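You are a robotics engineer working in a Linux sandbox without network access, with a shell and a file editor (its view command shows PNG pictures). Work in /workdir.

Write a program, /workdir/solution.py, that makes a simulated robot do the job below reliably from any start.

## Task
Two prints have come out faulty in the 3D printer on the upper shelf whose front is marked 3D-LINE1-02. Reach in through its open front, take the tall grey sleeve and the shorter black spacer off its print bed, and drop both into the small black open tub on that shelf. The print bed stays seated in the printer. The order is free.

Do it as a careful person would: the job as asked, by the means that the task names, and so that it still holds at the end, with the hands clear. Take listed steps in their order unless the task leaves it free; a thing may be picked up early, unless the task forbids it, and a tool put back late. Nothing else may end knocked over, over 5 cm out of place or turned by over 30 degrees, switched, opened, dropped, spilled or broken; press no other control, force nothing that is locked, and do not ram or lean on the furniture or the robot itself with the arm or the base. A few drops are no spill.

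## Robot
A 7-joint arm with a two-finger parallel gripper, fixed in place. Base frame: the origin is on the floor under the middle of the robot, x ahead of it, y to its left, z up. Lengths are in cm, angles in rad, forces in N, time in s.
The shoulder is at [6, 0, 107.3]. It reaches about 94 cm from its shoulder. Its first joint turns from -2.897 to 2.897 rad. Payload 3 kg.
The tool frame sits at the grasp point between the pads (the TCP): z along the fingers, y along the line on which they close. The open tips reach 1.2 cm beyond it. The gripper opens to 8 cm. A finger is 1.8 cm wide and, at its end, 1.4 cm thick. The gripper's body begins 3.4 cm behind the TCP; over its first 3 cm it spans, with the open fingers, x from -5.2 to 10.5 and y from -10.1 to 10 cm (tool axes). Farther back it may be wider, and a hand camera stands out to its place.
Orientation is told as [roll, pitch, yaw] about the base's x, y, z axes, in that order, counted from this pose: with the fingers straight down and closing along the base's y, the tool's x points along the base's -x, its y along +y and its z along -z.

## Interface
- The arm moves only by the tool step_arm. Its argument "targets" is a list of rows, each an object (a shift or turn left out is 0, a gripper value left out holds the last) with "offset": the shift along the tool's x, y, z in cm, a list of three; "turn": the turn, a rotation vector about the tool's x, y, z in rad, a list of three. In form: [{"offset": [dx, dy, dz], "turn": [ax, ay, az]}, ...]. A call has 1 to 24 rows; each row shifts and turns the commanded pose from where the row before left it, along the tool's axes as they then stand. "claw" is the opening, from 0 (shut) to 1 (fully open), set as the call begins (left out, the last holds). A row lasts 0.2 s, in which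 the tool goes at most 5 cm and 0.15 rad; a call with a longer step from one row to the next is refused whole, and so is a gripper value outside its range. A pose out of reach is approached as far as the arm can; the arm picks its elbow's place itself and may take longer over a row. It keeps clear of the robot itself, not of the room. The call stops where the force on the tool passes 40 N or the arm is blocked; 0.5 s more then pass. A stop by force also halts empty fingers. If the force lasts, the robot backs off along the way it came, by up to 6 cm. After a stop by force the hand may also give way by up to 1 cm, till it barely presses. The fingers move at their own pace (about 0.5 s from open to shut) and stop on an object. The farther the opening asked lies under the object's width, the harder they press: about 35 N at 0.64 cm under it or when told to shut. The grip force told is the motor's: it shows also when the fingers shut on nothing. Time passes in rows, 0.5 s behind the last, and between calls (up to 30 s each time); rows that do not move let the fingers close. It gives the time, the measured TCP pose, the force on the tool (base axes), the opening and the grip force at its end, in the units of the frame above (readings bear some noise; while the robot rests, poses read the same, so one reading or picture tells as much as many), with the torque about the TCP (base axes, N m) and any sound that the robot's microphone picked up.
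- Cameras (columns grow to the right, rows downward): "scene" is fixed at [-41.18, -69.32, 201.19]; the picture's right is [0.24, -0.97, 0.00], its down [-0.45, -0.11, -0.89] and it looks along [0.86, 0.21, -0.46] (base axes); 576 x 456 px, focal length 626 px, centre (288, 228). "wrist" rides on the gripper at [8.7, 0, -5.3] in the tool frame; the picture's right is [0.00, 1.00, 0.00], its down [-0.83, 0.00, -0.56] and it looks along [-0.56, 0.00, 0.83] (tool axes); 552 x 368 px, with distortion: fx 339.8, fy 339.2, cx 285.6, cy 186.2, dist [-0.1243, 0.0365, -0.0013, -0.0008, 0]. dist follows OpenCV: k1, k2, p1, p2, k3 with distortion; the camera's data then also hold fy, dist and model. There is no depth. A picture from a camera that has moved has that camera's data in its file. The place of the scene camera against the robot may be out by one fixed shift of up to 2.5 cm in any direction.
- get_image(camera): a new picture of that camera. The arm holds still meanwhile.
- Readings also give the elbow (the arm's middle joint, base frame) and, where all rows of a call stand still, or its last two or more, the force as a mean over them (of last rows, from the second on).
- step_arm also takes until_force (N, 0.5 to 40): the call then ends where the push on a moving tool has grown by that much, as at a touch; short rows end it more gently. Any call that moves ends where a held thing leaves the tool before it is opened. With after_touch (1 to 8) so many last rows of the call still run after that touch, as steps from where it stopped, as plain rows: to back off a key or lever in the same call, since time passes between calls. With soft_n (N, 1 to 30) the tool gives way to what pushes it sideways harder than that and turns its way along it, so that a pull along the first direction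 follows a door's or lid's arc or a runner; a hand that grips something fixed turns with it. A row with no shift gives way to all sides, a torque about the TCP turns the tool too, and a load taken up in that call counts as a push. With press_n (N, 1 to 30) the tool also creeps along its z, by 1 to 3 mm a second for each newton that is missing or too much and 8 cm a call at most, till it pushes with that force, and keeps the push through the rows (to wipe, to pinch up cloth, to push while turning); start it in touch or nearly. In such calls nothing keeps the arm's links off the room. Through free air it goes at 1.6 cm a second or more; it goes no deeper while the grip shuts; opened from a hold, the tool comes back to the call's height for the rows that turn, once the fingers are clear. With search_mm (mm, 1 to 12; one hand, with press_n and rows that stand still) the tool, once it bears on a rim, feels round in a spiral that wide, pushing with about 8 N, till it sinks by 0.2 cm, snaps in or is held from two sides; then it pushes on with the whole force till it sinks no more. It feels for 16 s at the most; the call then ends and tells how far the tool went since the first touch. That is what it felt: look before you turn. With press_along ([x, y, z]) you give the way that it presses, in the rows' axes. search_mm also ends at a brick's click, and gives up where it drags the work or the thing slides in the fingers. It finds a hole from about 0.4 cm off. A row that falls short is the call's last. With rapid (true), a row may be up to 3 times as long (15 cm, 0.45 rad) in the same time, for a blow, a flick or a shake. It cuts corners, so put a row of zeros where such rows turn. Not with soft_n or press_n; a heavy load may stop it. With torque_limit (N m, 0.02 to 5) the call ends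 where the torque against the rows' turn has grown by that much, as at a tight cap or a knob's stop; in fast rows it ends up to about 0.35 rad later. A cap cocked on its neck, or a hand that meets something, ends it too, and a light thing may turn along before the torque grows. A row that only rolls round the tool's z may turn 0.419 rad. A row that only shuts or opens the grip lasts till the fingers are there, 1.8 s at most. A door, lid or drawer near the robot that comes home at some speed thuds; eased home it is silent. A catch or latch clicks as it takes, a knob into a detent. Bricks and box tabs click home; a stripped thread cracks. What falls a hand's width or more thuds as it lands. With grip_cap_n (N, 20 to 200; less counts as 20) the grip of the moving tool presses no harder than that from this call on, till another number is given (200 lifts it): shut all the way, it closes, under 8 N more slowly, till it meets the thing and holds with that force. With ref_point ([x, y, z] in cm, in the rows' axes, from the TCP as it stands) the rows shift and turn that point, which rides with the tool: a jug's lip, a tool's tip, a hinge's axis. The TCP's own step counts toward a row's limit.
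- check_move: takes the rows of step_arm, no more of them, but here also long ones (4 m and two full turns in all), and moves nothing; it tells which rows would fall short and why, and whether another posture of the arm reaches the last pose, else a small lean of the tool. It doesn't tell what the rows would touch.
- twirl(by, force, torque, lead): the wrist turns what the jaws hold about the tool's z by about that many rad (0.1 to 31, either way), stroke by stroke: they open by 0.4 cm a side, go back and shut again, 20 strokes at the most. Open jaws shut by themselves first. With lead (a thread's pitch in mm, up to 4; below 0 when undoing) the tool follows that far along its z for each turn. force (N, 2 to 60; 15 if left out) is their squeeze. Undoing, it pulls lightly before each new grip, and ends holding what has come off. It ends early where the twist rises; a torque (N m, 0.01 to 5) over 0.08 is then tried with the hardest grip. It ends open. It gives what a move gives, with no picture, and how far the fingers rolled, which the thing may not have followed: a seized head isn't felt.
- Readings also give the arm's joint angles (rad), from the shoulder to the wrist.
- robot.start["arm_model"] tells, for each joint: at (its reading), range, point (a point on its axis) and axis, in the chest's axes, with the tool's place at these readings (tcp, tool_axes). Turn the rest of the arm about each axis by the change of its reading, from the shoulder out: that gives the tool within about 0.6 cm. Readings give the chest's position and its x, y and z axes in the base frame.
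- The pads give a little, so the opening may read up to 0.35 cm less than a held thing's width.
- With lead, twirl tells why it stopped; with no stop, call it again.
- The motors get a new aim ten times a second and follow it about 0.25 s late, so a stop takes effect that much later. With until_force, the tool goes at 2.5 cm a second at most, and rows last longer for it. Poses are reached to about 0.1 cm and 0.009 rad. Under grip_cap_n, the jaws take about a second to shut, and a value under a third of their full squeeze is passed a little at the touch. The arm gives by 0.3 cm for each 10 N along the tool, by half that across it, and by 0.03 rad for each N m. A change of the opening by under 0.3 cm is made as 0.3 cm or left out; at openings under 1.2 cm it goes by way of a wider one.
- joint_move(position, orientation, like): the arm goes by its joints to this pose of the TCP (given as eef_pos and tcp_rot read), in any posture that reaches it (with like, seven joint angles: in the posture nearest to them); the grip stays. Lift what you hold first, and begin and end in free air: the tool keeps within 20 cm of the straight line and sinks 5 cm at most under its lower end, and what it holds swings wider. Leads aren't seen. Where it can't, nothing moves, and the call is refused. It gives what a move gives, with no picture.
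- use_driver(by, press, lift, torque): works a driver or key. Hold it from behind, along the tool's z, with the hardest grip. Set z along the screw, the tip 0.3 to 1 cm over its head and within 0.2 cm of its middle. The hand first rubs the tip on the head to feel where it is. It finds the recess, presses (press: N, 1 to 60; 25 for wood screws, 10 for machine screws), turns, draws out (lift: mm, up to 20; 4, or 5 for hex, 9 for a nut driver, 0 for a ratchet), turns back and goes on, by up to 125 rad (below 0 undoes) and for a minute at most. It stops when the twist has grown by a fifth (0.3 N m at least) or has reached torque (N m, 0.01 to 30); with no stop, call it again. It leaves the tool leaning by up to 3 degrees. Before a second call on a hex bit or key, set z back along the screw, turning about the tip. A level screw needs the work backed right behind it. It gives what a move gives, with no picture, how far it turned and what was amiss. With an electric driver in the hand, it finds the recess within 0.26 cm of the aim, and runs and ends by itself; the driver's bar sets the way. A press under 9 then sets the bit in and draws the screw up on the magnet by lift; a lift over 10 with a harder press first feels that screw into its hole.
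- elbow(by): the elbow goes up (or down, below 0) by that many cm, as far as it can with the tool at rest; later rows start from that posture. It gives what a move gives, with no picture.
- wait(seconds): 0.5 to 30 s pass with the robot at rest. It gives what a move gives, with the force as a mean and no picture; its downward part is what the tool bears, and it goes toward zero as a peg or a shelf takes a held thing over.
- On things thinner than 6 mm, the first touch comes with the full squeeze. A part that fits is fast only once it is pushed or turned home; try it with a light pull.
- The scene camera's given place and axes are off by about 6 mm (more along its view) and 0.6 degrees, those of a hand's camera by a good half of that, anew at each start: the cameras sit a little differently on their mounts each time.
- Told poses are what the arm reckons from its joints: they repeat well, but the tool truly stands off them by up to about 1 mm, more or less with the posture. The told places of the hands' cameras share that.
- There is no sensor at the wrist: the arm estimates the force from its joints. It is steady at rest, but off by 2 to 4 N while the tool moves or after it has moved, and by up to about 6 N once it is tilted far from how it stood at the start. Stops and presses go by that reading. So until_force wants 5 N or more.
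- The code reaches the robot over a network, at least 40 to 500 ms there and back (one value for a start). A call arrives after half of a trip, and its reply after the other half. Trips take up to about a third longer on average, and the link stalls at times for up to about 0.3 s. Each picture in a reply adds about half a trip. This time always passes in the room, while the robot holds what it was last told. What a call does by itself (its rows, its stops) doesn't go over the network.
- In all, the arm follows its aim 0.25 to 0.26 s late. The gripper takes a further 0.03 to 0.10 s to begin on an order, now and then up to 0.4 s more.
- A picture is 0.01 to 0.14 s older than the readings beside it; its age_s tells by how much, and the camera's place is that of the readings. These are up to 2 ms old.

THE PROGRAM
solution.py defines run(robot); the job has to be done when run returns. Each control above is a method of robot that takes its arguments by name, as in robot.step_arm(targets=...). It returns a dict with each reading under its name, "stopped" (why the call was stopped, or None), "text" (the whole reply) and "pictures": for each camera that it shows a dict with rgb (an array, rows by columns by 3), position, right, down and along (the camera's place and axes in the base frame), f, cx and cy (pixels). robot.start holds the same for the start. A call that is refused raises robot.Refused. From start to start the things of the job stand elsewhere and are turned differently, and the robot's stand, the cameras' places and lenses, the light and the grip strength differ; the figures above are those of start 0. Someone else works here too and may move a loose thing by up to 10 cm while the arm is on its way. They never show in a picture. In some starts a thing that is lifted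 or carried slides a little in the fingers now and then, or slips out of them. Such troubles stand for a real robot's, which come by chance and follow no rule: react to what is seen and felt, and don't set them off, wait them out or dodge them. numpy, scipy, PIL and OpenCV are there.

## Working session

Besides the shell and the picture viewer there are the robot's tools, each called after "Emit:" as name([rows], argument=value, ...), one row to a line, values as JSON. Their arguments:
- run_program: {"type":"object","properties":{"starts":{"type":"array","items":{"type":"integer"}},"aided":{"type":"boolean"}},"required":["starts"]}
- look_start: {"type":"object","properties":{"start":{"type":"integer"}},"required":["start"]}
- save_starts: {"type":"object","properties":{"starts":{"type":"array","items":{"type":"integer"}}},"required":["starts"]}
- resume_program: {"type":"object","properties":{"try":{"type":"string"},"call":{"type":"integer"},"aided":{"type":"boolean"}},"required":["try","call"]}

Start 0 reads:
clock: 0.0
eef_pos: [57.33, 0.49, 130.65]
tcp_rot: [0.0, 0.0, 0.0]
force: [0.0, 0.0, 0.0]
torque: [0.0, 0.0, 0.0]
grip_width: 8.0
finger_force: 0.1
joint angles: [0.01, -0.101, -0.002, 1.578, 0.0, 1.663, 0.01]
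elbow: [11.0, -0.01, 139.6]
chest position: [0.0, 0.01, 107.31]
chest axes: [[1.0, 0.0, 0.0], [0.0, 1.0, 0.0], [0.0, 0.0, 1.0]]
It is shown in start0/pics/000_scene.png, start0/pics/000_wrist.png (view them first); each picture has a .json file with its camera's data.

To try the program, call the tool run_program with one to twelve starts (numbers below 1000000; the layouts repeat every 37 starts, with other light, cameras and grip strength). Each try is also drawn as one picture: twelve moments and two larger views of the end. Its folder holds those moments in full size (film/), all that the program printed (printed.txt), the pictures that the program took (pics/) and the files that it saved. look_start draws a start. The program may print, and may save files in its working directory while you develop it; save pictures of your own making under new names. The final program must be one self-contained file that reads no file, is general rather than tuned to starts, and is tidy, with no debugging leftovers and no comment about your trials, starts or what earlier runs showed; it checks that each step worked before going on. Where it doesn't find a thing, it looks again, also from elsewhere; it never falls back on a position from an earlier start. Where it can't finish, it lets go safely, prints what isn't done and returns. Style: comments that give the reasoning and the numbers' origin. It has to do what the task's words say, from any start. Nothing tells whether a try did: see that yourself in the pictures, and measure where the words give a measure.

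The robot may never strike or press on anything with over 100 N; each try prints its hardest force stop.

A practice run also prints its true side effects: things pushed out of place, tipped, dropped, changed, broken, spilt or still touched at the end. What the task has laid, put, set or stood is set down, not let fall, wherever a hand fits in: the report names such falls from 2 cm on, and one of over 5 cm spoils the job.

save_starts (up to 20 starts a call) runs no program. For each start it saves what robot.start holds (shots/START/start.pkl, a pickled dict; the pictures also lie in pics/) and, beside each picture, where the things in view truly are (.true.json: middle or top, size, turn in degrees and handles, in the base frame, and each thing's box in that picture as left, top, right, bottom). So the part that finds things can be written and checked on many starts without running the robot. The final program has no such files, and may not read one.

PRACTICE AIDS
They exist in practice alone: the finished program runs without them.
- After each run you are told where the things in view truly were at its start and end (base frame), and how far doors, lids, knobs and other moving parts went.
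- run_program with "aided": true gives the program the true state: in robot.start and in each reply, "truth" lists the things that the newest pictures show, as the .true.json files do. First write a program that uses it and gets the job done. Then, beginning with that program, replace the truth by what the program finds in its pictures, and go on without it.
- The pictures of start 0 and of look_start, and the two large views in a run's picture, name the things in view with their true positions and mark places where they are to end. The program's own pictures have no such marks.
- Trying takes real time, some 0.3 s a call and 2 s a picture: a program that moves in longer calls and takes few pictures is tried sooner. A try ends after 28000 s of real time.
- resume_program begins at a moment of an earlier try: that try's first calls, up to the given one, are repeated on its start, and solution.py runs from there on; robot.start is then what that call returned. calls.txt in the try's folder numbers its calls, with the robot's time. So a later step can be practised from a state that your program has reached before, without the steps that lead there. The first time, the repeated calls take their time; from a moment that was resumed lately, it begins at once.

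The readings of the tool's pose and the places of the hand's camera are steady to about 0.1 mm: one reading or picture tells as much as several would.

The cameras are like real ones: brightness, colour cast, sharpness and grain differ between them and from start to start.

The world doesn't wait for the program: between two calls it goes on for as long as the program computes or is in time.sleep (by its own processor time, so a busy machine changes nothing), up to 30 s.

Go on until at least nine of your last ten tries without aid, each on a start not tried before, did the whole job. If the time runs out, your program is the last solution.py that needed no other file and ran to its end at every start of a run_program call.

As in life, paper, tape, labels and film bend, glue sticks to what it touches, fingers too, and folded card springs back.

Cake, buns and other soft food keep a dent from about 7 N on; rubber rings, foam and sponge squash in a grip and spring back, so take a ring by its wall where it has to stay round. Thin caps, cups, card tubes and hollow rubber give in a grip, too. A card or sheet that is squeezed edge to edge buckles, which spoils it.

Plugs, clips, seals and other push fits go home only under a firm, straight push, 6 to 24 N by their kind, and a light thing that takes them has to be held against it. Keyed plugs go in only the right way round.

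```bash
cd /workdir; ls -laR . | head -50; cat start0/pics/*.json; nproc; python3 -c "import cv2, numpy, scipy; print(cv2.__version__, numpy.__version__, scipy.__version__)"
```

```text
.:
total 16
drwxr-xr-x  4 agent agent 4096 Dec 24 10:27 .
drwxr-xr-x 22 root  root  4096 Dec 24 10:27 ..
drwxr-xr-x  2 agent agent 4096 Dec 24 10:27 pics
drwxr-xr-x  3 agent agent 4096 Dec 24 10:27 start0

./pics:
total 8
drwxr-xr-x 2 agent agent 4096 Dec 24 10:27 .
drwxr-xr-x 4 agent agent 4096 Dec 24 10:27 ..

./start0:
total 12
drwxr-xr-x 3 agent agent 4096 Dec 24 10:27 .
drwxr-xr-x 4 agent agent 4096 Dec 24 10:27 ..
drwxr-xr-x 2 agent agent 4096 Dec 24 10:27 pics

./start0/pics:
total 692
drwxr-xr-x 2 agent agent   4096 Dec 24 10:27 .
drwxr-xr-x 3 agent agent   4096 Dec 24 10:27 ..
-rw-r--r-- 1 agent agent    197 Jan  1  1970 000_scene.json
-rw-r--r-- 1 agent agent 396047 Jan  1  1970 000_scene.png
-rw-r--r-- 1 agent agent    273 Jan  1  1970 000_wrist.json
-rw-r--r-- 1 agent agent 294688 Jan  1  1970 000_wrist.png
{"position": [-41.18, -69.32, 201.19], "right": [0.2405, -0.9707, 0.0], "down": [-0.4508, -0.1117, -0.8856], "along": [0.8596, 0.213, -0.4645], "f": 626.4, "cx": 288.0, "cy": 228.0, "age_s": 0.078}{"position": [48.59, 0.5, 135.97], "right": [0.0009, 1.0, -0.0009], "down": [0.8256, -0.0002, 0.5643], "along": [0.5643, -0.0012, -0.8256], "f": 339.8, "cx": 285.6, "cy": 186.2, "fy": 339.2, "dist": [-0.1243, 0.0365, -0.0013, -0.0008, 0], "model": "radial", "age_s": 0.021}2
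4.12.0 2.3.5 1.16.1
```

View /workdir/start0/pics/000_scene.png

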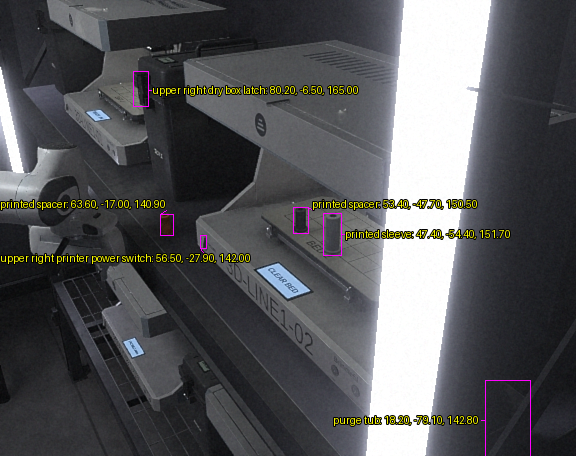

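View /workdir/start0/pics/000_wrist.png

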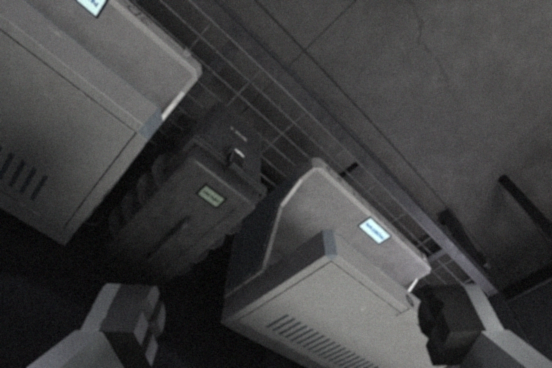

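Emit:
save_starts(starts=[0,1,2,3,4,5,6,7,8,9,10,11,12,13,14,15,16,17,18,19])

```text
shots/0: start.pkl, pics/000_scene.true.json, pics/000_wrist.true.json
shots/1: start.pkl, pics/000_scene.true.json, pics/000_wrist.true.json
shots/2: start.pkl, pics/000_scene.true.json, pics/000_wrist.true.json
shots/3: start.pkl, pics/000_scene.true.json, pics/000_wrist.true.json
shots/4: start.pkl, pics/000_scene.true.json, pics/000_wrist.true.json
shots/5: start.pkl, pics/000_scene.true.json, pics/000_wrist.true.json
shots/6: start.pkl, pics/000_scene.true.json, pics/000_wrist.true.json
shots/7: start.pkl, pics/000_scene.true.json, pics/000_wrist.true.json
shots/8: start.pkl, pics/000_scene.true.json, pics/000_wrist.true.json
shots/9: start.pkl, pics/000_scene.true.json, pics/000_wrist.true.json
shots/10: start.pkl, pics/000_scene.true.json, pics/000_wrist.true.json
shots/11: start.pkl, pics/000_scene.true.json, pics/000_wrist.true.json
shots/12: start.pkl, pics/000_scene.true.json, pics/000_wrist.true.json
shots/13: start.pkl, pics/000_scene.true.json, pics/000_wrist.true.json
shots/14: start.pkl, pics/000_scene.true.json, pics/000_wrist.true.json
shots/15: start.pkl, pics/000_scene.true.json, pics/000_wrist.true.json
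shots/16: start.pkl, pics/000_scene.true.json, pics/000_wrist.true.json
shots/17: start.pkl, pics/000_scene.true.json, pics/000_wrist.true.json
shots/18: start.pkl, pics/000_scene.true.json, pics/000_wrist.true.json
shots/19: start.pkl, pics/000_scene.true.json, pics/000_wrist.true.json
```

Emit:
look_start(start=1)

```text
clock: 0.0
eef_pos: [44.76, 5.84, 130.63]
tcp_rot: [0.0, 0.0, 0.0]
force: [0.0, 0.0, 0.0]
torque: [0.0, 0.0, 0.0]
grip_width: 8.01
finger_force: 0.1
joint angles: [0.063, -0.471, 0.061, 1.939, 0.028, 1.674, 0.12]
elbow: [-1.01, 0.12, 139.19]
chest position: [0.0, 0.01, 107.31]
chest axes: [[1.0, 0.0, 0.0], [0.0, 1.0, 0.0], [0.0, 0.0, 1.0]]
pictures: runs/002_start1/pics/000_scene.png, runs/002_start1/pics/000_wrist.png
```

Emit:
save_starts(starts=[20,21,22,23,24,25,26,27,28,29,30,31,32,33,34,35,36])

```text
shots/20: start.pkl, pics/000_scene.true.json, pics/000_wrist.true.json
shots/21: start.pkl, pics/000_scene.true.json, pics/000_wrist.true.json
shots/22: start.pkl, pics/000_scene.true.json, pics/000_wrist.true.json
shots/23: start.pkl, pics/000_scene.true.json, pics/000_wrist.true.json
shots/24: start.pkl, pics/000_scene.true.json, pics/000_wrist.true.json
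shots/25: start.pkl, pics/000_scene.true.json, pics/000_wrist.true.json
shots/26: start.pkl, pics/000_scene.true.json, pics/000_wrist.true.json
shots/27: start.pkl, pics/000_scene.true.json, pics/000_wrist.true.json
shots/28: start.pkl, pics/000_scene.true.json, pics/000_wrist.true.json
shots/29: start.pkl, pics/000_scene.true.json, pics/000_wrist.true.json
shots/30: start.pkl, pics/000_scene.true.json, pics/000_wrist.true.json
shots/31: start.pkl, pics/000_scene.true.json, pics/000_wrist.true.json
shots/32: start.pkl, pics/000_scene.true.json, pics/000_wrist.true.json
shots/33: start.pkl, pics/000_scene.true.json, pics/000_wrist.true.json
shots/34: start.pkl, pics/000_scene.true.json, pics/000_wrist.true.json
shots/35: start.pkl, pics/000_scene.true.json, pics/000_wrist.true.json
shots/36: start.pkl, pics/000_scene.true.json, pics/000_wrist.true.json
```

```bash
cd /workdir; cat shots/0/pics/000_scene.true.json; echo; cat shots/0/pics/000_wrist.true.json; echo; python3 -c "
import pickle
d=pickle.load(open('shots/0/start.pkl','rb'))
for k,v in d.items():
    if k=='pictures':
        for c,p in v.items(): print(c,{a:(b if a!='rgb' else b.shape) for a,b in p.items()})
    else: print(k,repr(v))
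"
```

```text
{"time_s": 0.0, "things": [{"name": "printed sleeve", "centre": [47.4, -54.4, 151.7], "size": [3.0, 3.0, 6.4], "yaw": -135.0, "tilt": 0, "foot_top_z": [148.5, 154.9], "box": [323, 213, 341, 255]}, {"name": "purge tub", "centre": [18.2, -79.1, 142.8], "size": [6.2, 9.0, 7.8], "yaw": 44.0, "tilt": 0, "foot_top_z": [138.9, 146.7], "box": [485, 380, 530, 456]}, {"name": "printed spacer", "centre": [53.4, -47.7, 150.5], "size": [2.5, 2.5, 4.0], "yaw": -135.0, "tilt": 0, "foot_top_z": [148.5, 152.5], "box": [293, 207, 308, 233]}, {"name": "printed spacer", "centre": [63.6, -17.0, 140.9], "size": [2.5, 2.5, 4.0], "yaw": -135.0, "tilt": 0, "foot_top_z": [138.9, 142.9], "box": [160, 214, 173, 235]}, {"name": "upper right printer power switch", "centre": [56.5, -27.9, 142.0], "handles": [[56.2, -27.7, 142.1]], "moves": "turns", "axis": [0.71, 0.71, 0.0], "pivot": [56.6, -28.1, 142.0], "now": 11.0, "shut_open": [-11.0, 11.0], "box": [200, 235, 206, 248]}, {"name": "upper right dry box latch", "centre": [80.2, -6.5, 165.0], "handles": [[79.7, -6.0, 167.4]], "moves": "turns", "axis": [-0.71, -0.71, 0.0], "pivot": [80.7, -7.0, 161.3], "now": 0.0, "shut_open": [0.0, 80.0], "box": [133, 71, 148, 106]}]}
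{"time_s": 0.0, "things": [{"name": "printed sleeve", "centre": [47.4, -54.4, 151.7], "size": [3.0, 3.0, 6.4], "yaw": -135.0, "tilt": 0, "foot_top_z": [148.5, 154.9]}, {"name": "purge tub", "centre": [18.2, -79.1, 142.8], "size": [6.2, 9.0, 7.8], "yaw": 44.0, "tilt": 0, "foot_top_z": [138.9, 146.7]}, {"name": "printed spacer", "centre": [53.4, -47.7, 150.5], "size": [2.5, 2.5, 4.0], "yaw": -135.0, "tilt": 0, "foot_top_z": [148.5, 152.5]}, {"name": "printed spacer", "centre": [63.6, -17.0, 140.9], "size": [2.5, 2.5, 4.0], "yaw": -135.0, "tilt": 0, "foot_top_z": [138.9, 142.9]}, {"name": "upper right printer power switch", "centre": [56.5, -27.9, 142.0], "handles": [[56.2, -27.7, 142.1]], "moves": "turns", "axis": [0.71, 0.71, 0.0], "pivot": [56.6, -28.1, 142.0], "now": 11.0, "shut_open": [-11.0, 11.0]}, {"name": "upper right dry box latch", "centre": [80.2, -6.5, 165.0], "handles": [[79.7, -6.0, 167.4]], "moves": "turns", "axis": [-0.71, -0.71, 0.0], "pivot": [80.7, -7.0, 161.3], "now": 0.0, "shut_open": [0.0, 80.0]}]}
stopped None
text 'clock: 0.0\neef_pos: [57.33, 0.49, 130.65]\ntcp_rot: [0.0, 0.0, 0.0]\nforce: [0.0, 0.0, 0.0]\ntorque: [0.0, 0.0, 0.0]\ngrip_width: 8.0\nfinger_force: 0.1\njoint angles: [0.01, -0.101, -0.002, 1.578, 0.0, 1.663, 0.01]\nelbow: [11.0, -0.01, 139.6]\nchest position: [0.0, 0.01, 107.31]\nchest axes: [[1.0, 0.0, 0.0], [0.0, 1.0, 0.0], [0.0, 0.0, 1.0]]'
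clock 0.0
eef_pos [57.33, 0.49, 130.65]
tcp_rot [0.0, 0.0, 0.0]
force [0.0, 0.0, 0.0]
torque [0.0, 0.0, 0.0]
grip_width 8.0
finger_force 0.1
joint angles [0.01, -0.101, -0.002, 1.578, 0.0, 1.663, 0.01]
elbow [11.0, -0.01, 139.6]
chest position [0.0, 0.01, 107.31]
chest axes [[1.0, 0.0, 0.0], [0.0, 1.0, 0.0], [0.0, 0.0, 1.0]]
scene {'position': array([-41.18, -69.32, 201.19]), 'right': array([ 0.2405, -0.9707,  0.    ]), 'down': array([-0.4508, -0.1117, -0.8856]), 'along': array([ 0.8596,  0.213 , -0.4645]), 'f': 626.4, 'cx': 288.0, 'cy': 228.0, 'age_s': 0.078, 'rgb': (456, 576, 3)}
wrist {'position': array([ 48.59,   0.5 , 135.97]), 'right': array([ 9.e-04,  1.e+00, -9.e-04]), 'down': array([ 8.256e-01, -2.000e-04,  5.643e-01]), 'along': array([ 0.5643, -0.0012, -0.8256]), 'f': 339.8, 'cx': 285.6, 'cy': 186.2, 'fy': 339.2, 'dist': array([-0.1243,  0.0365, -0.0013, -0.0008,  0.    ]), 'model': 'radial', 'age_s': 0.021, 'rgb': (368, 552, 3)}
arm_model {'at': [0.011, -0.10036, -0.00122, 1.57848, -0.00052, 1.66278, 0.01012], 'range': [[-2.86234, 2.86234], [-1.72788, 1.72788], [-2.86234, 2.86234], [0.10472, 3.03687], [-2.86234, 2.86234], [-0.57596, 3.12414], [-3.64774, 2.07694]], 'point': [[6.0, 0.0, 0.0], [6.0, 0.0, 0.0], [2.83, -0.03, 31.44], [11.04, 0.05, 32.27], [48.51, 0.41, 44.04], [48.51, 0.41, 44.04], [57.32, 0.5, 33.35]], 'axis': [[0.0, 0.0, 1.0], [-0.0111, 0.9999, 0.0], [-0.1003, -0.0011, 0.995], [-0.0099, 1.0, 0.0001], [0.9957, 0.0098, 0.0926], [-0.0098, 1.0, -0.0004], [0.0008, -0.0004, -1.0]], 'slides': [False, False, False, False, False, False, False], 'tcp': [57.33, 0.49, 23.35], 'tool_axes': [[-1.0, 0.0003, -0.0008], [0.0003, 1.0, -0.0004], [0.0008, -0.0004, -1.0]]}
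```

View /workdir/runs/002_start1/pics/000_scene.png

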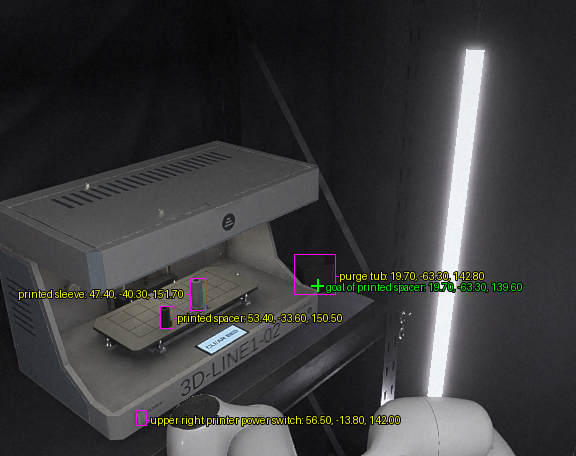

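```bash
cd /workdir; cat > tab.py <<'E'
import pickle, json, numpy as np
for s in range(37):
    d=pickle.load(open(f'shots/{s}/start.pkl','rb'))
    t=json.load(open(f'shots/{s}/pics/000_scene.true.json'))['things']
    sc=d['pictures']['scene']
    print(s,'eef',d['eef_pos'],d['tcp_rot'],'chest',d['chest position'][2],'cam',sc['position'],sc['along'],sc['f'], sc['rgb'].shape, d['pictures']['wrist']['rgb'].shape)
    print('    ',' | '.join(f"{x['name'][-14:]} {x['centre']} {x.get('size','')} {x.get('yaw','')} {'V' if 'box' in x else ''}" for x in t if 'latch' not in x['name']))
E
python3 tab.py
```

```text
0 eef [57.33, 0.49, 130.65] [0.0, 0.0, 0.0] chest 107.31 cam [-41.18 -69.32 201.19] [ 0.8596  0.213  -0.4645] 626.4 (456, 576, 3) (368, 552, 3)
     printed sleeve [47.4, -54.4, 151.7] [3.0, 3.0, 6.4] -135.0 V | purge tub [18.2, -79.1, 142.8] [6.2, 9.0, 7.8] 44.0 V | printed spacer [53.4, -47.7, 150.5] [2.5, 2.5, 4.0] -135.0 V | printed spacer [63.6, -17.0, 140.9] [2.5, 2.5, 4.0] -135.0 V | r power switch [56.5, -27.9, 142.0]   V
1 eef [44.76, 5.84, 130.63] [0.0, 0.0, 0.0] chest 107.31 cam [ 38.52  76.49 216.9 ] [-0.0682 -0.9164 -0.3944] 626.4 (456, 576, 3) (368, 552, 3)
     printed sleeve [47.4, -40.3, 151.7] [3.0, 3.0, 6.4] -135.0 V | purge tub [19.7, -63.3, 142.8] [6.2, 9.0, 7.8] -72.0 V | printed spacer [53.4, -33.6, 150.5] [2.5, 2.5, 4.0] -135.0 V | r power switch [56.5, -13.8, 142.0]   V
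2 eef [56.04, 11.32, 130.65] [0.0, 0.0, -0.002] chest 107.3 cam [ 60.53  46.5  205.39] [-0.2367 -0.8821 -0.4072] 626.4 (456, 576, 3) (368, 552, 3)
     printed sleeve [54.4, -40.3, 151.7] [3.0, 3.0, 6.4] -135.0 V | purge tub [25.2, -63.8, 142.8] [6.2, 9.0, 7.8] -40.0 V | printed spacer [60.5, -33.6, 150.5] [2.5, 2.5, 4.0] -135.0 V
3 eef [57.1, 5.17, 130.59] [-0.004, 0.002, 0.0] chest 107.29 cam [ 49.57 -36.81 200.71] [ 0.0741  0.8675 -0.4918] 573.3 (456, 576, 3) (368, 552, 3)
     printed sleeve [58.0, 50.9, 151.7] [3.0, 3.0, 6.4] -45.0 V | purge tub [73.9, 18.2, 142.8] [6.2, 9.0, 7.8] -81.0 V | printed spacer [51.3, 56.9, 150.5] [2.5, 2.5, 4.0] -45.0 V | r bed-down key [65.9, 26.0, 141.7]   V | nter start key [62.5, 29.4, 141.7]   V
4 eef [18.63, -25.03, 130.63] [-0.001, 0.0, 0.0] chest 107.29 cam [-61.68 -45.68 223.97] [ 0.8099  0.158  -0.5649] 626.4 (456, 576, 3) (368, 552, 3)
     printed sleeve [47.0, -20.0, 151.7] [3.0, 3.0, 6.4] -90.0 V | purge tub [35.5, -57.5, 142.8] [6.2, 9.0, 7.8] -30.0 V | printed spacer [46.5, -11.0, 150.5] [2.5, 2.5, 4.0] -90.0 V | nter start key [35.0, -38.4, 141.7]   V | r bed-down key [35.0, -43.2, 141.7]   V | r power switch [34.7, 5.2, 142.0]   V | print bed [51.5, -18.6, 148.1] [35.0, 16.0, 0.8] -90.0 V | inter bed lift [55.1, -18.6, 146.6]   V | snap hook [23.6, -67.0, 130.9] [3.1, 1.0, 8.5] -90.0 V |  right printer [51.5, -18.6, 157.2] [58.4, 33.0, 36.6] -90.0 V
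5 eef [26.94, 33.11, 130.58] [-0.002, 0.0, -0.002] chest 107.3 cam [  4.4   54.64 211.73] [ 0.4944 -0.6848 -0.5354] 626.4 (456, 576, 3) (368, 552, 3)
     printed sleeve [57.0, 10.0, 151.7] [3.0, 3.0, 6.4] -90.0 V | purge tub [54.0, -27.5, 142.8] [6.2, 9.0, 7.8] -112.0 V | printed spacer [56.5, 19.0, 150.5] [2.5, 2.5, 4.0] -90.0 V | print bed [61.5, 11.4, 148.1] [35.0, 16.0, 0.8] -90.0 V
6 eef [33.3, -6.22, 130.6] [0.0, 0.0, 0.0] chest 107.31 cam [ 14.1   36.12 201.82] [ 0.504  -0.7113 -0.4899] 626.4 (456, 576, 3) (368, 552, 3)
     printed sleeve [62.0, -5.0, 151.7] [3.0, 3.0, 6.4] -90.0 V | purge tub [57.0, -40.1, 142.8] [6.2, 9.0, 7.8] 72.0 V | printed spacer [61.5, 4.0, 150.5] [2.5, 2.5, 4.0] -90.0 V | nter start key [50.0, -23.4, 141.7]   V | r bed-down key [50.0, -28.2, 141.7]   V | print bed [66.5, -3.6, 148.1] [35.0, 16.0, 0.8] -90.0 V | inter bed lift [70.1, -3.6, 146.6]   V |  right printer [66.5, -3.6, 157.2] [58.4, 33.0, 36.6] -90.0 V
7 eef [33.53, -5.01, 130.63] [0.0, 0.0, 0.0] chest 107.28 cam [-37.35 -23.31 224.97] [ 0.6615 -0.2951 -0.6895] 553.8 (456, 576, 3) (368, 552, 3)
     printed sleeve [33.2, -54.4, 151.7] [3.0, 3.0, 6.4] -135.0 V | purge tub [0.1, -73.6, 142.8] [6.2, 9.0, 7.8] 24.0 V | printed spacer [39.2, -47.7, 150.5] [2.5, 2.5, 4.0] -135.0 V | printed spacer [49.5, -17.0, 140.9] [2.5, 2.5, 4.0] -135.0 V | r power switch [42.3, -27.9, 142.0]   V
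8 eef [33.89, 2.4, 98.99] [0.001, 0.0, -0.002] chest 107.3 cam [-19.34 -55.84 206.71] [ 0.6816  0.4455 -0.5804] 537.7 (456, 576, 3) (368, 552, 3)
     printed sleeve [47.0, -10.0, 151.7] [3.0, 3.0, 6.4] -90.0 V | purge tub [38.8, -47.1, 142.8] [6.2, 9.0, 7.8] -46.0 V | printed spacer [46.5, -1.0, 150.5] [2.5, 2.5, 4.0] -90.0 V | rinter top lid [53.0, 2.1, 91.0]   V | inter bed lift [57.8, 2.1, 72.5]    |  right printer [54.2, 2.1, 73.0] [58.4, 33.0, 36.6] -90.0 V | r power switch [34.7, 15.2, 142.0]   V
9 eef [57.3, 1.0, 130.57] [0.002, 0.001, 0.0] chest 107.31 cam [-34.54 -34.54 214.84] [ 0.7875 -0.1398 -0.6002] 546.7 (456, 576, 3) (368, 552, 3)
     printed sleeve [47.4, -54.4, 151.7] [3.0, 3.0, 6.4] -135.0 V | purge tub [16.7, -73.5, 142.8] [6.2, 9.0, 7.8] -138.0 V | printed spacer [53.4, -47.7, 150.5] [2.5, 2.5, 4.0] -135.0 V | printed spacer [63.6, -17.0, 140.9] [2.5, 2.5, 4.0] -135.0 V | r power switch [56.5, -27.9, 142.0]   V
10 eef [33.75, 3.33, 130.63] [0.0, 0.0, 0.002] chest 107.3 cam [-58.94  38.85 212.39] [ 0.8938 -0.1547 -0.4209] 626.4 (456, 576, 3) (368, 552, 3)
     printed sleeve [40.3, 40.3, 151.7] [3.0, 3.0, 6.4] -45.0 V | purge tub [60.4, 8.6, 142.8] [6.2, 9.0, 7.8] 39.0 V | printed spacer [33.6, 46.3, 150.5] [2.5, 2.5, 4.0] -45.0 V | r bed-down key [48.2, 15.4, 141.7]   V | nter start key [44.8, 18.8, 141.7]   V
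11 eef [44.94, -4.43, 130.67] [-0.002, -0.002, 0.0] chest 107.29 cam [ 32.65 -45.86 205.76] [ 0.2588  0.7984 -0.5436] 572.3 (456, 576, 3) (368, 552, 3)
     printed sleeve [54.4, 33.2, 151.7] [3.0, 3.0, 6.4] -45.0 V | purge tub [74.8, -0.1, 142.8] [6.2, 9.0, 7.8] -27.0 V | printed spacer [47.7, 39.2, 150.5] [2.5, 2.5, 4.0] -45.0 V | nter start key [59.0, 11.7, 141.7]   V | r bed-down key [62.4, 8.3, 141.7]   V
12 eef [33.97, 0.66, 130.65] [0.0, 0.0, 0.0] chest 107.3 cam [-10.14  68.31 220.75] [ 0.5531 -0.6189 -0.5577] 626.4 (456, 576, 3) (368, 552, 3)
     printed sleeve [67.0, 10.0, 151.7] [3.0, 3.0, 6.4] -90.0 V | purge tub [60.9, -24.5, 142.8] [6.2, 9.0, 7.8] -50.0 V | printed spacer [66.5, 19.0, 150.5] [2.5, 2.5, 4.0] -90.0 V | nter start key [55.0, -8.4, 141.7]   V | r bed-down key [55.0, -13.2, 141.7]   V | snap hook [43.6, -37.0, 130.9] [3.1, 1.0, 8.5] -90.0 V | r power switch [54.7, 35.2, 142.0]   V | print bed [71.5, 11.4, 148.1] [35.0, 16.0, 0.8] -90.0 V
13 eef [56.55, 8.89, 130.58] [0.0, 0.0, 0.0] chest 107.29 cam [-37.64  55.19 221.32] [ 0.8436 -0.1631 -0.5117] 626.4 (456, 576, 3) (368, 552, 3)
     printed sleeve [54.4, 54.4, 151.7] [3.0, 3.0, 6.4] -45.0 V | purge tub [75.1, 26.7, 142.8] [6.2, 9.0, 7.8] 149.0 V | printed spacer [47.7, 60.5, 150.5] [2.5, 2.5, 4.0] -45.0 V
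14 eef [44.43, -7.66, 130.58] [0.0, 0.002, 0.0] chest 107.31 cam [ 10.45 -57.02 206.32] [ 0.6496  0.5195 -0.5551] 582.9 (456, 576, 3) (368, 552, 3)
     printed sleeve [72.0, -5.0, 151.7] [3.0, 3.0, 6.4] -90.0 V | purge tub [67.4, -41.4, 142.8] [6.2, 9.0, 7.8] 31.0 V | printed spacer [71.5, 4.0, 150.5] [2.5, 2.5, 4.0] -90.0 V | nter start key [60.0, -23.4, 141.7]   V | r bed-down key [60.0, -28.2, 141.7]   V | r power switch [59.7, 20.2, 142.0]   V | print bed [76.5, -3.6, 148.1] [35.0, 16.0, 0.8] -90.0 V | inter bed lift [80.1, -3.6, 146.6]   V |  right printer [76.5, -3.6, 157.2] [58.4, 33.0, 36.6] -90.0 V | printed spacer [57.0, 33.0, 140.9] [2.5, 2.5, 4.0] -90.0 V
15 eef [28.09, -17.21, 130.63] [0.0, 0.0, 0.0] chest 107.31 cam [ 26.02  60.65 174.85] [ 0.2711 -0.9524 -0.1392] 626.4 (456, 576, 3) (368, 552, 3)
     printed sleeve [57.0, 0.0, 151.7] [3.0, 3.0, 6.4] -90.0 V | purge tub [52.7, -36.2, 142.8] [6.2, 9.0, 7.8] -133.0 V | printed spacer [56.5, 9.0, 150.5] [2.5, 2.5, 4.0] -90.0 V | nter start key [45.0, -18.4, 141.7]   V | r bed-down key [45.0, -23.2, 141.7]   V | print bed [61.5, 1.4, 148.1] [35.0, 16.0, 0.8] -90.0 V | inter bed lift [65.1, 1.4, 146.6]   V
16 eef [33.58, -4.76, 130.59] [0.0, 0.0, 0.0] chest 107.31 cam [-38.8  -37.42 227.12] [ 0.6773 -0.1435 -0.7216] 574.6 (456, 576, 3) (368, 552, 3)
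     printed sleeve [33.2, -54.4, 151.7] [3.0, 3.0, 6.4] -135.0 V | purge tub [2.3, -75.0, 142.8] [6.2, 9.0, 7.8] -78.0 V | printed spacer [39.2, -47.7, 150.5] [2.5, 2.5, 4.0] -135.0 V | printed spacer [49.5, -17.0, 140.9] [2.5, 2.5, 4.0] -135.0 V | r power switch [42.3, -27.9, 142.0]   V
17 eef [44.79, 5.69, 130.67] [-0.003, -0.002, 0.002] chest 107.29 cam [-14.91  73.28 175.13] [ 0.8126 -0.5554 -0.1766] 624.2 (456, 576, 3) (368, 552, 3)
     printed sleeve [47.4, 47.4, 151.7] [3.0, 3.0, 6.4] -45.0 V | purge tub [67.7, 16.1, 142.8] [6.2, 9.0, 7.8] -166.0 V | printed spacer [40.7, 53.4, 150.5] [2.5, 2.5, 4.0] -45.0 V | snap hook [64.0, -2.4, 130.9] [3.1, 1.0, 8.5] -45.0 V
18 eef [31.59, -11.28, 130.64] [0.0, 0.0, 0.0] chest 107.3 cam [-30.92  34.02 201.64] [ 0.8389 -0.2447 -0.4861] 626.4 (456, 576, 3) (368, 552, 3)
     printed sleeve [33.2, 33.2, 151.7] [3.0, 3.0, 6.4] -45.0 V | purge tub [51.0, 0.8, 142.8] [6.2, 9.0, 7.8] 41.0 V | printed spacer [26.5, 39.2, 150.5] [2.5, 2.5, 4.0] -45.0 V | r bed-down key [41.1, 8.3, 141.7]   V | nter start key [37.8, 11.7, 141.7]   V
19 eef [18.51, 37.17, 130.59] [0.0, 0.0, 0.0] chest 107.29 cam [-21.87  41.87 209.26] [ 0.6143 -0.4136 -0.672 ] 443.6 (456, 576, 3) (368, 552, 3)
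     printed sleeve [47.0, 20.0, 151.7] [3.0, 3.0, 6.4] -90.0 V | purge tub [41.8, -14.9, 142.8] [6.2, 9.0, 7.8] -64.0 V | printed spacer [46.5, 29.0, 150.5] [2.5, 2.5, 4.0] -90.0 V | r power switch [34.7, 45.2, 142.0]   V | printed spacer [32.0, 58.0, 140.9] [2.5, 2.5, 4.0] -90.0 V | print bed [51.5, 21.4, 148.1] [35.0, 16.0, 0.8] -90.0 V | nter start key [35.0, 1.6, 141.7]   V | inter bed lift [55.1, 21.4, 146.6]   V
20 eef [33.31, -6.07, 130.61] [0.0, 0.0, 0.002] chest 107.32 cam [  7.67 -51.47 215.19] [ 0.5951  0.4586 -0.66  ] 550.5 (456, 576, 3) (368, 552, 3)
     printed sleeve [67.0, -5.0, 151.7] [3.0, 3.0, 6.4] -90.0 V | purge tub [56.1, -41.1, 142.8] [6.2, 9.0, 7.8] 170.0 V | printed spacer [66.5, 4.0, 150.5] [2.5, 2.5, 4.0] -90.0 V | nter start key [55.0, -23.4, 141.7]   V | r bed-down key [55.0, -28.2, 141.7]   V | r power switch [54.7, 20.2, 142.0]   V | print bed [71.5, -3.6, 148.1] [35.0, 16.0, 0.8] -90.0 V | printed spacer [52.0, 33.0, 140.9] [2.5, 2.5, 4.0] -90.0 V | inter bed lift [75.1, -3.6, 146.6]   V
21 eef [32.73, -8.27, 130.62] [0.0, 0.0, 0.0] chest 107.3 cam [-36.97  33.06 195.01] [ 0.9097 -0.1406 -0.3908] 626.4 (456, 576, 3) (368, 552, 3)
     printed sleeve [33.2, 40.3, 151.7] [3.0, 3.0, 6.4] -45.0 V | purge tub [53.4, 8.7, 142.8] [6.2, 9.0, 7.8] 19.0 V | printed spacer [26.5, 46.3, 150.5] [2.5, 2.5, 4.0] -45.0 V | r bed-down key [41.1, 15.4, 141.7]   V | nter start key [37.8, 18.8, 141.7]   V
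22 eef [42.38, -36.19, 130.61] [0.0, 0.0, 0.0] chest 107.29 cam [ 10.6  -67.01 202.49] [ 0.3863  0.8177 -0.4268] 626.4 (456, 576, 3) (368, 552, 3)
     printed sleeve [47.4, 19.1, 151.7] [3.0, 3.0, 6.4] -45.0 V | purge tub [72.1, -8.9, 142.8] [6.2, 9.0, 7.8] 140.0 V | printed spacer [40.7, 25.1, 150.5] [2.5, 2.5, 4.0] -45.0 V | r bed-down key [55.3, -5.8, 141.7]   V | nter start key [51.9, -2.4, 141.7]   V
23 eef [44.57, -6.92, 130.62] [-0.001, 0.0, 0.0] chest 107.31 cam [ 12.49  83.43 174.08] [ 0.4501 -0.8759 -0.1738] 626.4 (456, 576, 3) (368, 552, 3)
     printed sleeve [77.0, -5.0, 151.7] [3.0, 3.0, 6.4] -90.0 V | purge tub [69.7, -39.0, 142.8] [6.2, 9.0, 7.8] -2.0 V | printed spacer [76.5, 4.0, 150.5] [2.5, 2.5, 4.0] -90.0 V | nter start key [65.0, -23.4, 141.7]   V | r bed-down key [65.0, -28.2, 141.7]   V | r power switch [64.7, 20.2, 142.0]   V | print bed [81.5, -3.6, 148.1] [35.0, 16.0, 0.8] -90.0 V | inter bed lift [85.1, -3.6, 146.6]   V | printed spacer [62.0, 33.0, 140.9] [2.5, 2.5, 4.0] -90.0 V
24 eef [33.29, 6.07, 130.64] [0.0, 0.0, 0.0] chest 107.29 cam [ -7.74 -54.79 206.57] [ 0.7373  0.4173 -0.5314] 614.6 (456, 576, 3) (368, 552, 3)
     printed sleeve [67.0, -10.0, 151.7] [3.0, 3.0, 6.4] -90.0 V | purge tub [60.0, -44.9, 142.8] [6.2, 9.0, 7.8] -128.0 V | printed spacer [66.5, -1.0, 150.5] [2.5, 2.5, 4.0] -90.0 V | r power switch [54.7, 15.2, 142.0]   V | printed spacer [52.0, 28.0, 140.9] [2.5, 2.5, 4.0] -90.0 V | nter start key [55.0, -28.4, 141.7]   V | print bed [71.5, -8.6, 148.1] [35.0, 16.0, 0.8] -90.0 V
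25 eef [44.39, -8.01, 130.64] [0.0, 0.0, 0.002] chest 107.28 cam [  7.1  -57.89 207.29] [ 0.6467  0.514  -0.5635] 564.5 (456, 576, 3) (368, 552, 3)
     printed sleeve [72.0, -5.0, 151.7] [3.0, 3.0, 6.4] -90.0 V | purge tub [61.2, -42.0, 142.8] [6.2, 9.0, 7.8] -169.0 V | printed spacer [71.5, 4.0, 150.5] [2.5, 2.5, 4.0] -90.0 V | nter start key [60.0, -23.4, 141.7]   V | r bed-down key [60.0, -28.2, 141.7]   V | r power switch [59.7, 20.2, 142.0]   V | print bed [76.5, -3.6, 148.1] [35.0, 16.0, 0.8] -90.0 V | inter bed lift [80.1, -3.6, 146.6]   V |  right printer [76.5, -3.6, 157.2] [58.4, 33.0, 36.6] -90.0 V | printed spacer [57.0, 33.0, 140.9] [2.5, 2.5, 4.0] -90.0 V
26 eef [55.95, 11.83, 130.64] [0.0, 0.0, 0.0] chest 107.3 cam [ 45.78  51.93 200.42] [-0.09   -0.9318 -0.3516] 626.4 (456, 576, 3) (368, 552, 3)
     printed sleeve [54.4, -40.3, 151.7] [3.0, 3.0, 6.4] -135.0 V | purge tub [26.7, -62.6, 142.8] [6.2, 9.0, 7.8] 43.0 V | printed spacer [60.5, -33.6, 150.5] [2.5, 2.5, 4.0] -135.0 V
27 eef [33.22, -6.68, 130.66] [0.0, -0.002, 0.0] chest 107.3 cam [ -8.5  -60.17 196.36] [ 0.716   0.5323 -0.4517] 571.0 (456, 576, 3) (368, 552, 3)
     printed sleeve [62.0, -5.0, 151.7] [3.0, 3.0, 6.4] -90.0 V | purge tub [53.8, -42.4, 142.8] [6.2, 9.0, 7.8] 32.0 V | printed spacer [61.5, 4.0, 150.5] [2.5, 2.5, 4.0] -90.0 V | nter start key [50.0, -23.4, 141.7]   V | r bed-down key [50.0, -28.2, 141.7]   V | print bed [66.5, -3.6, 148.1] [35.0, 16.0, 0.8] -90.0 V | inter bed lift [70.1, -3.6, 146.6]   V |  right printer [66.5, -3.6, 157.2] [58.4, 33.0, 36.6] -90.0 V | printed spacer [47.0, 33.0, 140.9] [2.5, 2.5, 4.0] -90.0 V
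28 eef [33.52, -5.09, 130.57] [0.0, 0.002, 0.0] chest 107.29 cam [-37.51 -35.12 228.05] [ 0.6562 -0.177  -0.7336] 562.0 (456, 576, 3) (368, 552, 3)
     printed sleeve [33.2, -54.4, 151.7] [3.0, 3.0, 6.4] -135.0 V | purge tub [-0.1, -75.0, 142.8] [6.2, 9.0, 7.8] -119.0 V | printed spacer [39.2, -47.7, 150.5] [2.5, 2.5, 4.0] -135.0 V | printed spacer [49.5, -17.0, 140.9] [2.5, 2.5, 4.0] -135.0 V | r power switch [42.3, -27.9, 142.0]   V
29 eef [45.05, 3.43, 130.61] [0.0, 0.0, 0.0] chest 107.29 cam [ 53.43 -42.34 199.6 ] [-0.0079  0.8788 -0.4771] 575.5 (456, 576, 3) (368, 552, 3)
     printed sleeve [54.4, 47.4, 151.7] [3.0, 3.0, 6.4] -45.0 V | purge tub [71.7, 15.0, 142.8] [6.2, 9.0, 7.8] 177.0 V | printed spacer [47.7, 53.4, 150.5] [2.5, 2.5, 4.0] -45.0 V | r bed-down key [62.4, 22.5, 141.7]   V | nter start key [59.0, 25.9, 141.7]   V
30 eef [28.16, 17.15, 130.63] [0.0, 0.0, -0.002] chest 107.29 cam [-11.38 -65.01 205.53] [ 0.668   0.5342 -0.518 ] 614.4 (456, 576, 3) (368, 552, 3)
     printed sleeve [57.0, -10.0, 151.7] [3.0, 3.0, 6.4] -90.0 V | purge tub [49.0, -46.7, 142.8] [6.2, 9.0, 7.8] 3.0 V | printed spacer [56.5, -1.0, 150.5] [2.5, 2.5, 4.0] -90.0 V | r power switch [44.7, 15.2, 142.0]   V | printed spacer [42.0, 28.0, 140.9] [2.5, 2.5, 4.0] -90.0 V
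31 eef [18.62, -24.99, 130.65] [0.0, 0.0, 0.0] chest 107.31 cam [-19.28 -77.13 198.47] [ 0.6642  0.5746 -0.4783] 559.9 (456, 576, 3) (368, 552, 3)
     printed sleeve [47.0, -20.0, 151.7] [3.0, 3.0, 6.4] -90.0 V | purge tub [35.1, -57.4, 142.8] [6.2, 9.0, 7.8] 130.0 V | printed spacer [46.5, -11.0, 150.5] [2.5, 2.5, 4.0] -90.0 V | nter start key [35.0, -38.4, 141.7]   V | r bed-down key [35.0, -43.2, 141.7]   V | print bed [51.5, -18.6, 148.1] [35.0, 16.0, 0.8] -90.0 V | inter bed lift [55.1, -18.6, 146.6]   V |  right printer [51.5, -18.6, 157.2] [58.4, 33.0, 36.6] -90.0 V
32 eef [44.89, -4.93, 130.62] [0.0, 0.0, 0.0] chest 107.29 cam [ 44.05  26.24 210.53] [-0.0177 -0.8192 -0.5732] 580.1 (456, 576, 3) (368, 552, 3)
     printed sleeve [61.5, -33.2, 151.7] [3.0, 3.0, 6.4] -135.0 V | purge tub [31.2, -56.2, 142.8] [6.2, 9.0, 7.8] -29.0 V | printed spacer [67.5, -26.5, 150.5] [2.5, 2.5, 4.0] -135.0 V | nter start key [40.0, -37.8, 141.7]   V | r bed-down key [36.6, -41.1, 141.7]   V | print bed [65.7, -35.4, 148.1] [35.0, 16.0, 0.8] -135.0 V | inter bed lift [68.3, -38.0, 146.6]   V
33 eef [22.3, -22.77, 130.65] [0.0, -0.002, 0.0] chest 107.29 cam [-27.52 -47.03 196.76] [ 0.8154  0.2965 -0.4972] 509.0 (456, 576, 3) (368, 552, 3)
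     printed sleeve [52.0, -15.0, 151.7] [3.0, 3.0, 6.4] -90.0 V | purge tub [44.0, -50.2, 142.8] [6.2, 9.0, 7.8] 25.0 V | printed spacer [51.5, -6.0, 150.5] [2.5, 2.5, 4.0] -90.0 V | nter start key [40.0, -33.4, 141.7]   V | r bed-down key [40.0, -38.2, 141.7]   V | r power switch [39.7, 10.2, 142.0]   V | print bed [56.5, -13.6, 148.1] [35.0, 16.0, 0.8] -90.0 V | snap hook [28.6, -62.0, 130.9] [3.1, 1.0, 8.5] -90.0 V | inter bed lift [60.1, -13.6, 146.6]   V |  right printer [56.5, -13.6, 157.2] [58.4, 33.0, 36.6] -90.0 V
34 eef [44.36, -7.93, 130.63] [0.0, 0.0, 0.0] chest 107.29 cam [  9.34 -56.35 207.55] [ 0.6495  0.5007 -0.5723] 566.9 (456, 576, 3) (368, 552, 3)
     printed sleeve [72.0, -5.0, 151.7] [3.0, 3.0, 6.4] -90.0 V | purge tub [65.8, -42.2, 142.8] [6.2, 9.0, 7.8] 37.0 V | printed spacer [71.5, 4.0, 150.5] [2.5, 2.5, 4.0] -90.0 V | nter start key [60.0, -23.4, 141.7]   V | r bed-down key [60.0, -28.2, 141.7]   V | r power switch [59.7, 20.2, 142.0]   V | print bed [76.5, -3.6, 148.1] [35.0, 16.0, 0.8] -90.0 V | inter bed lift [80.1, -3.6, 146.6]   V |  right printer [76.5, -3.6, 157.2] [58.4, 33.0, 36.6] -90.0 V | printed spacer [57.0, 33.0, 140.9] [2.5, 2.5, 4.0] -90.0 V
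35 eef [33.57, -4.99, 130.59] [0.0, 0.0, 0.001] chest 107.31 cam [-38.   -35.08 226.54] [ 0.6682 -0.1737 -0.7235] 563.3 (456, 576, 3) (368, 552, 3)
     printed sleeve [33.2, -54.4, 151.7] [3.0, 3.0, 6.4] -135.0 V | purge tub [-0.2, -74.0, 142.8] [6.2, 9.0, 7.8] -137.0 V | printed spacer [39.2, -47.7, 150.5] [2.5, 2.5, 4.0] -135.0 V | printed spacer [49.5, -17.0, 140.9] [2.5, 2.5, 4.0] -135.0 V | r power switch [42.3, -27.9, 142.0]   V
36 eef [27.95, -17.23, 130.6] [-0.002, 0.0, 0.0] chest 107.29 cam [  3.01 -47.38 215.46] [ 0.5739  0.4722 -0.6691] 561.9 (456, 576, 3) (368, 552, 3)
     printed sleeve [57.0, 0.0, 151.7] [3.0, 3.0, 6.4] -90.0 V | purge tub [52.6, -36.7, 142.8] [6.2, 9.0, 7.8] -72.0 V | printed spacer [56.5, 9.0, 150.5] [2.5, 2.5, 4.0] -90.0 V | nter start key [45.0, -18.4, 141.7]   V | r bed-down key [45.0, -23.2, 141.7]   V | print bed [61.5, 1.4, 148.1] [35.0, 16.0, 0.8] -90.0 V | inter bed lift [65.1, 1.4, 146.6]   V
```

```bash
cd /workdir; mkdir -p view; cat > sheet.py <<'E'
import pickle, json, numpy as np, cv2
for k in range(4):
    ims=[]
    for s in range(k*9+1,k*9+10):
        d=pickle.load(open(f'shots/{s}/start.pkl','rb'))
        im=d['pictures']['scene']['rgb']
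        im=(255*(im/255.)**0.6).astype(np.uint8)[:,:,::-1].copy()
        cv2.putText(im,str(s),(5,25),0,0.9,(0,255,255),2)
        ims.append(cv2.resize(im,(576,456)))
    cv2.imwrite(f'view/sheet{k}.png',np.vstack([np.hstack(ims[i*3:i*3+3]) for i in range(3)]))
E
python3 sheet.py
```

```text
(no output)
```

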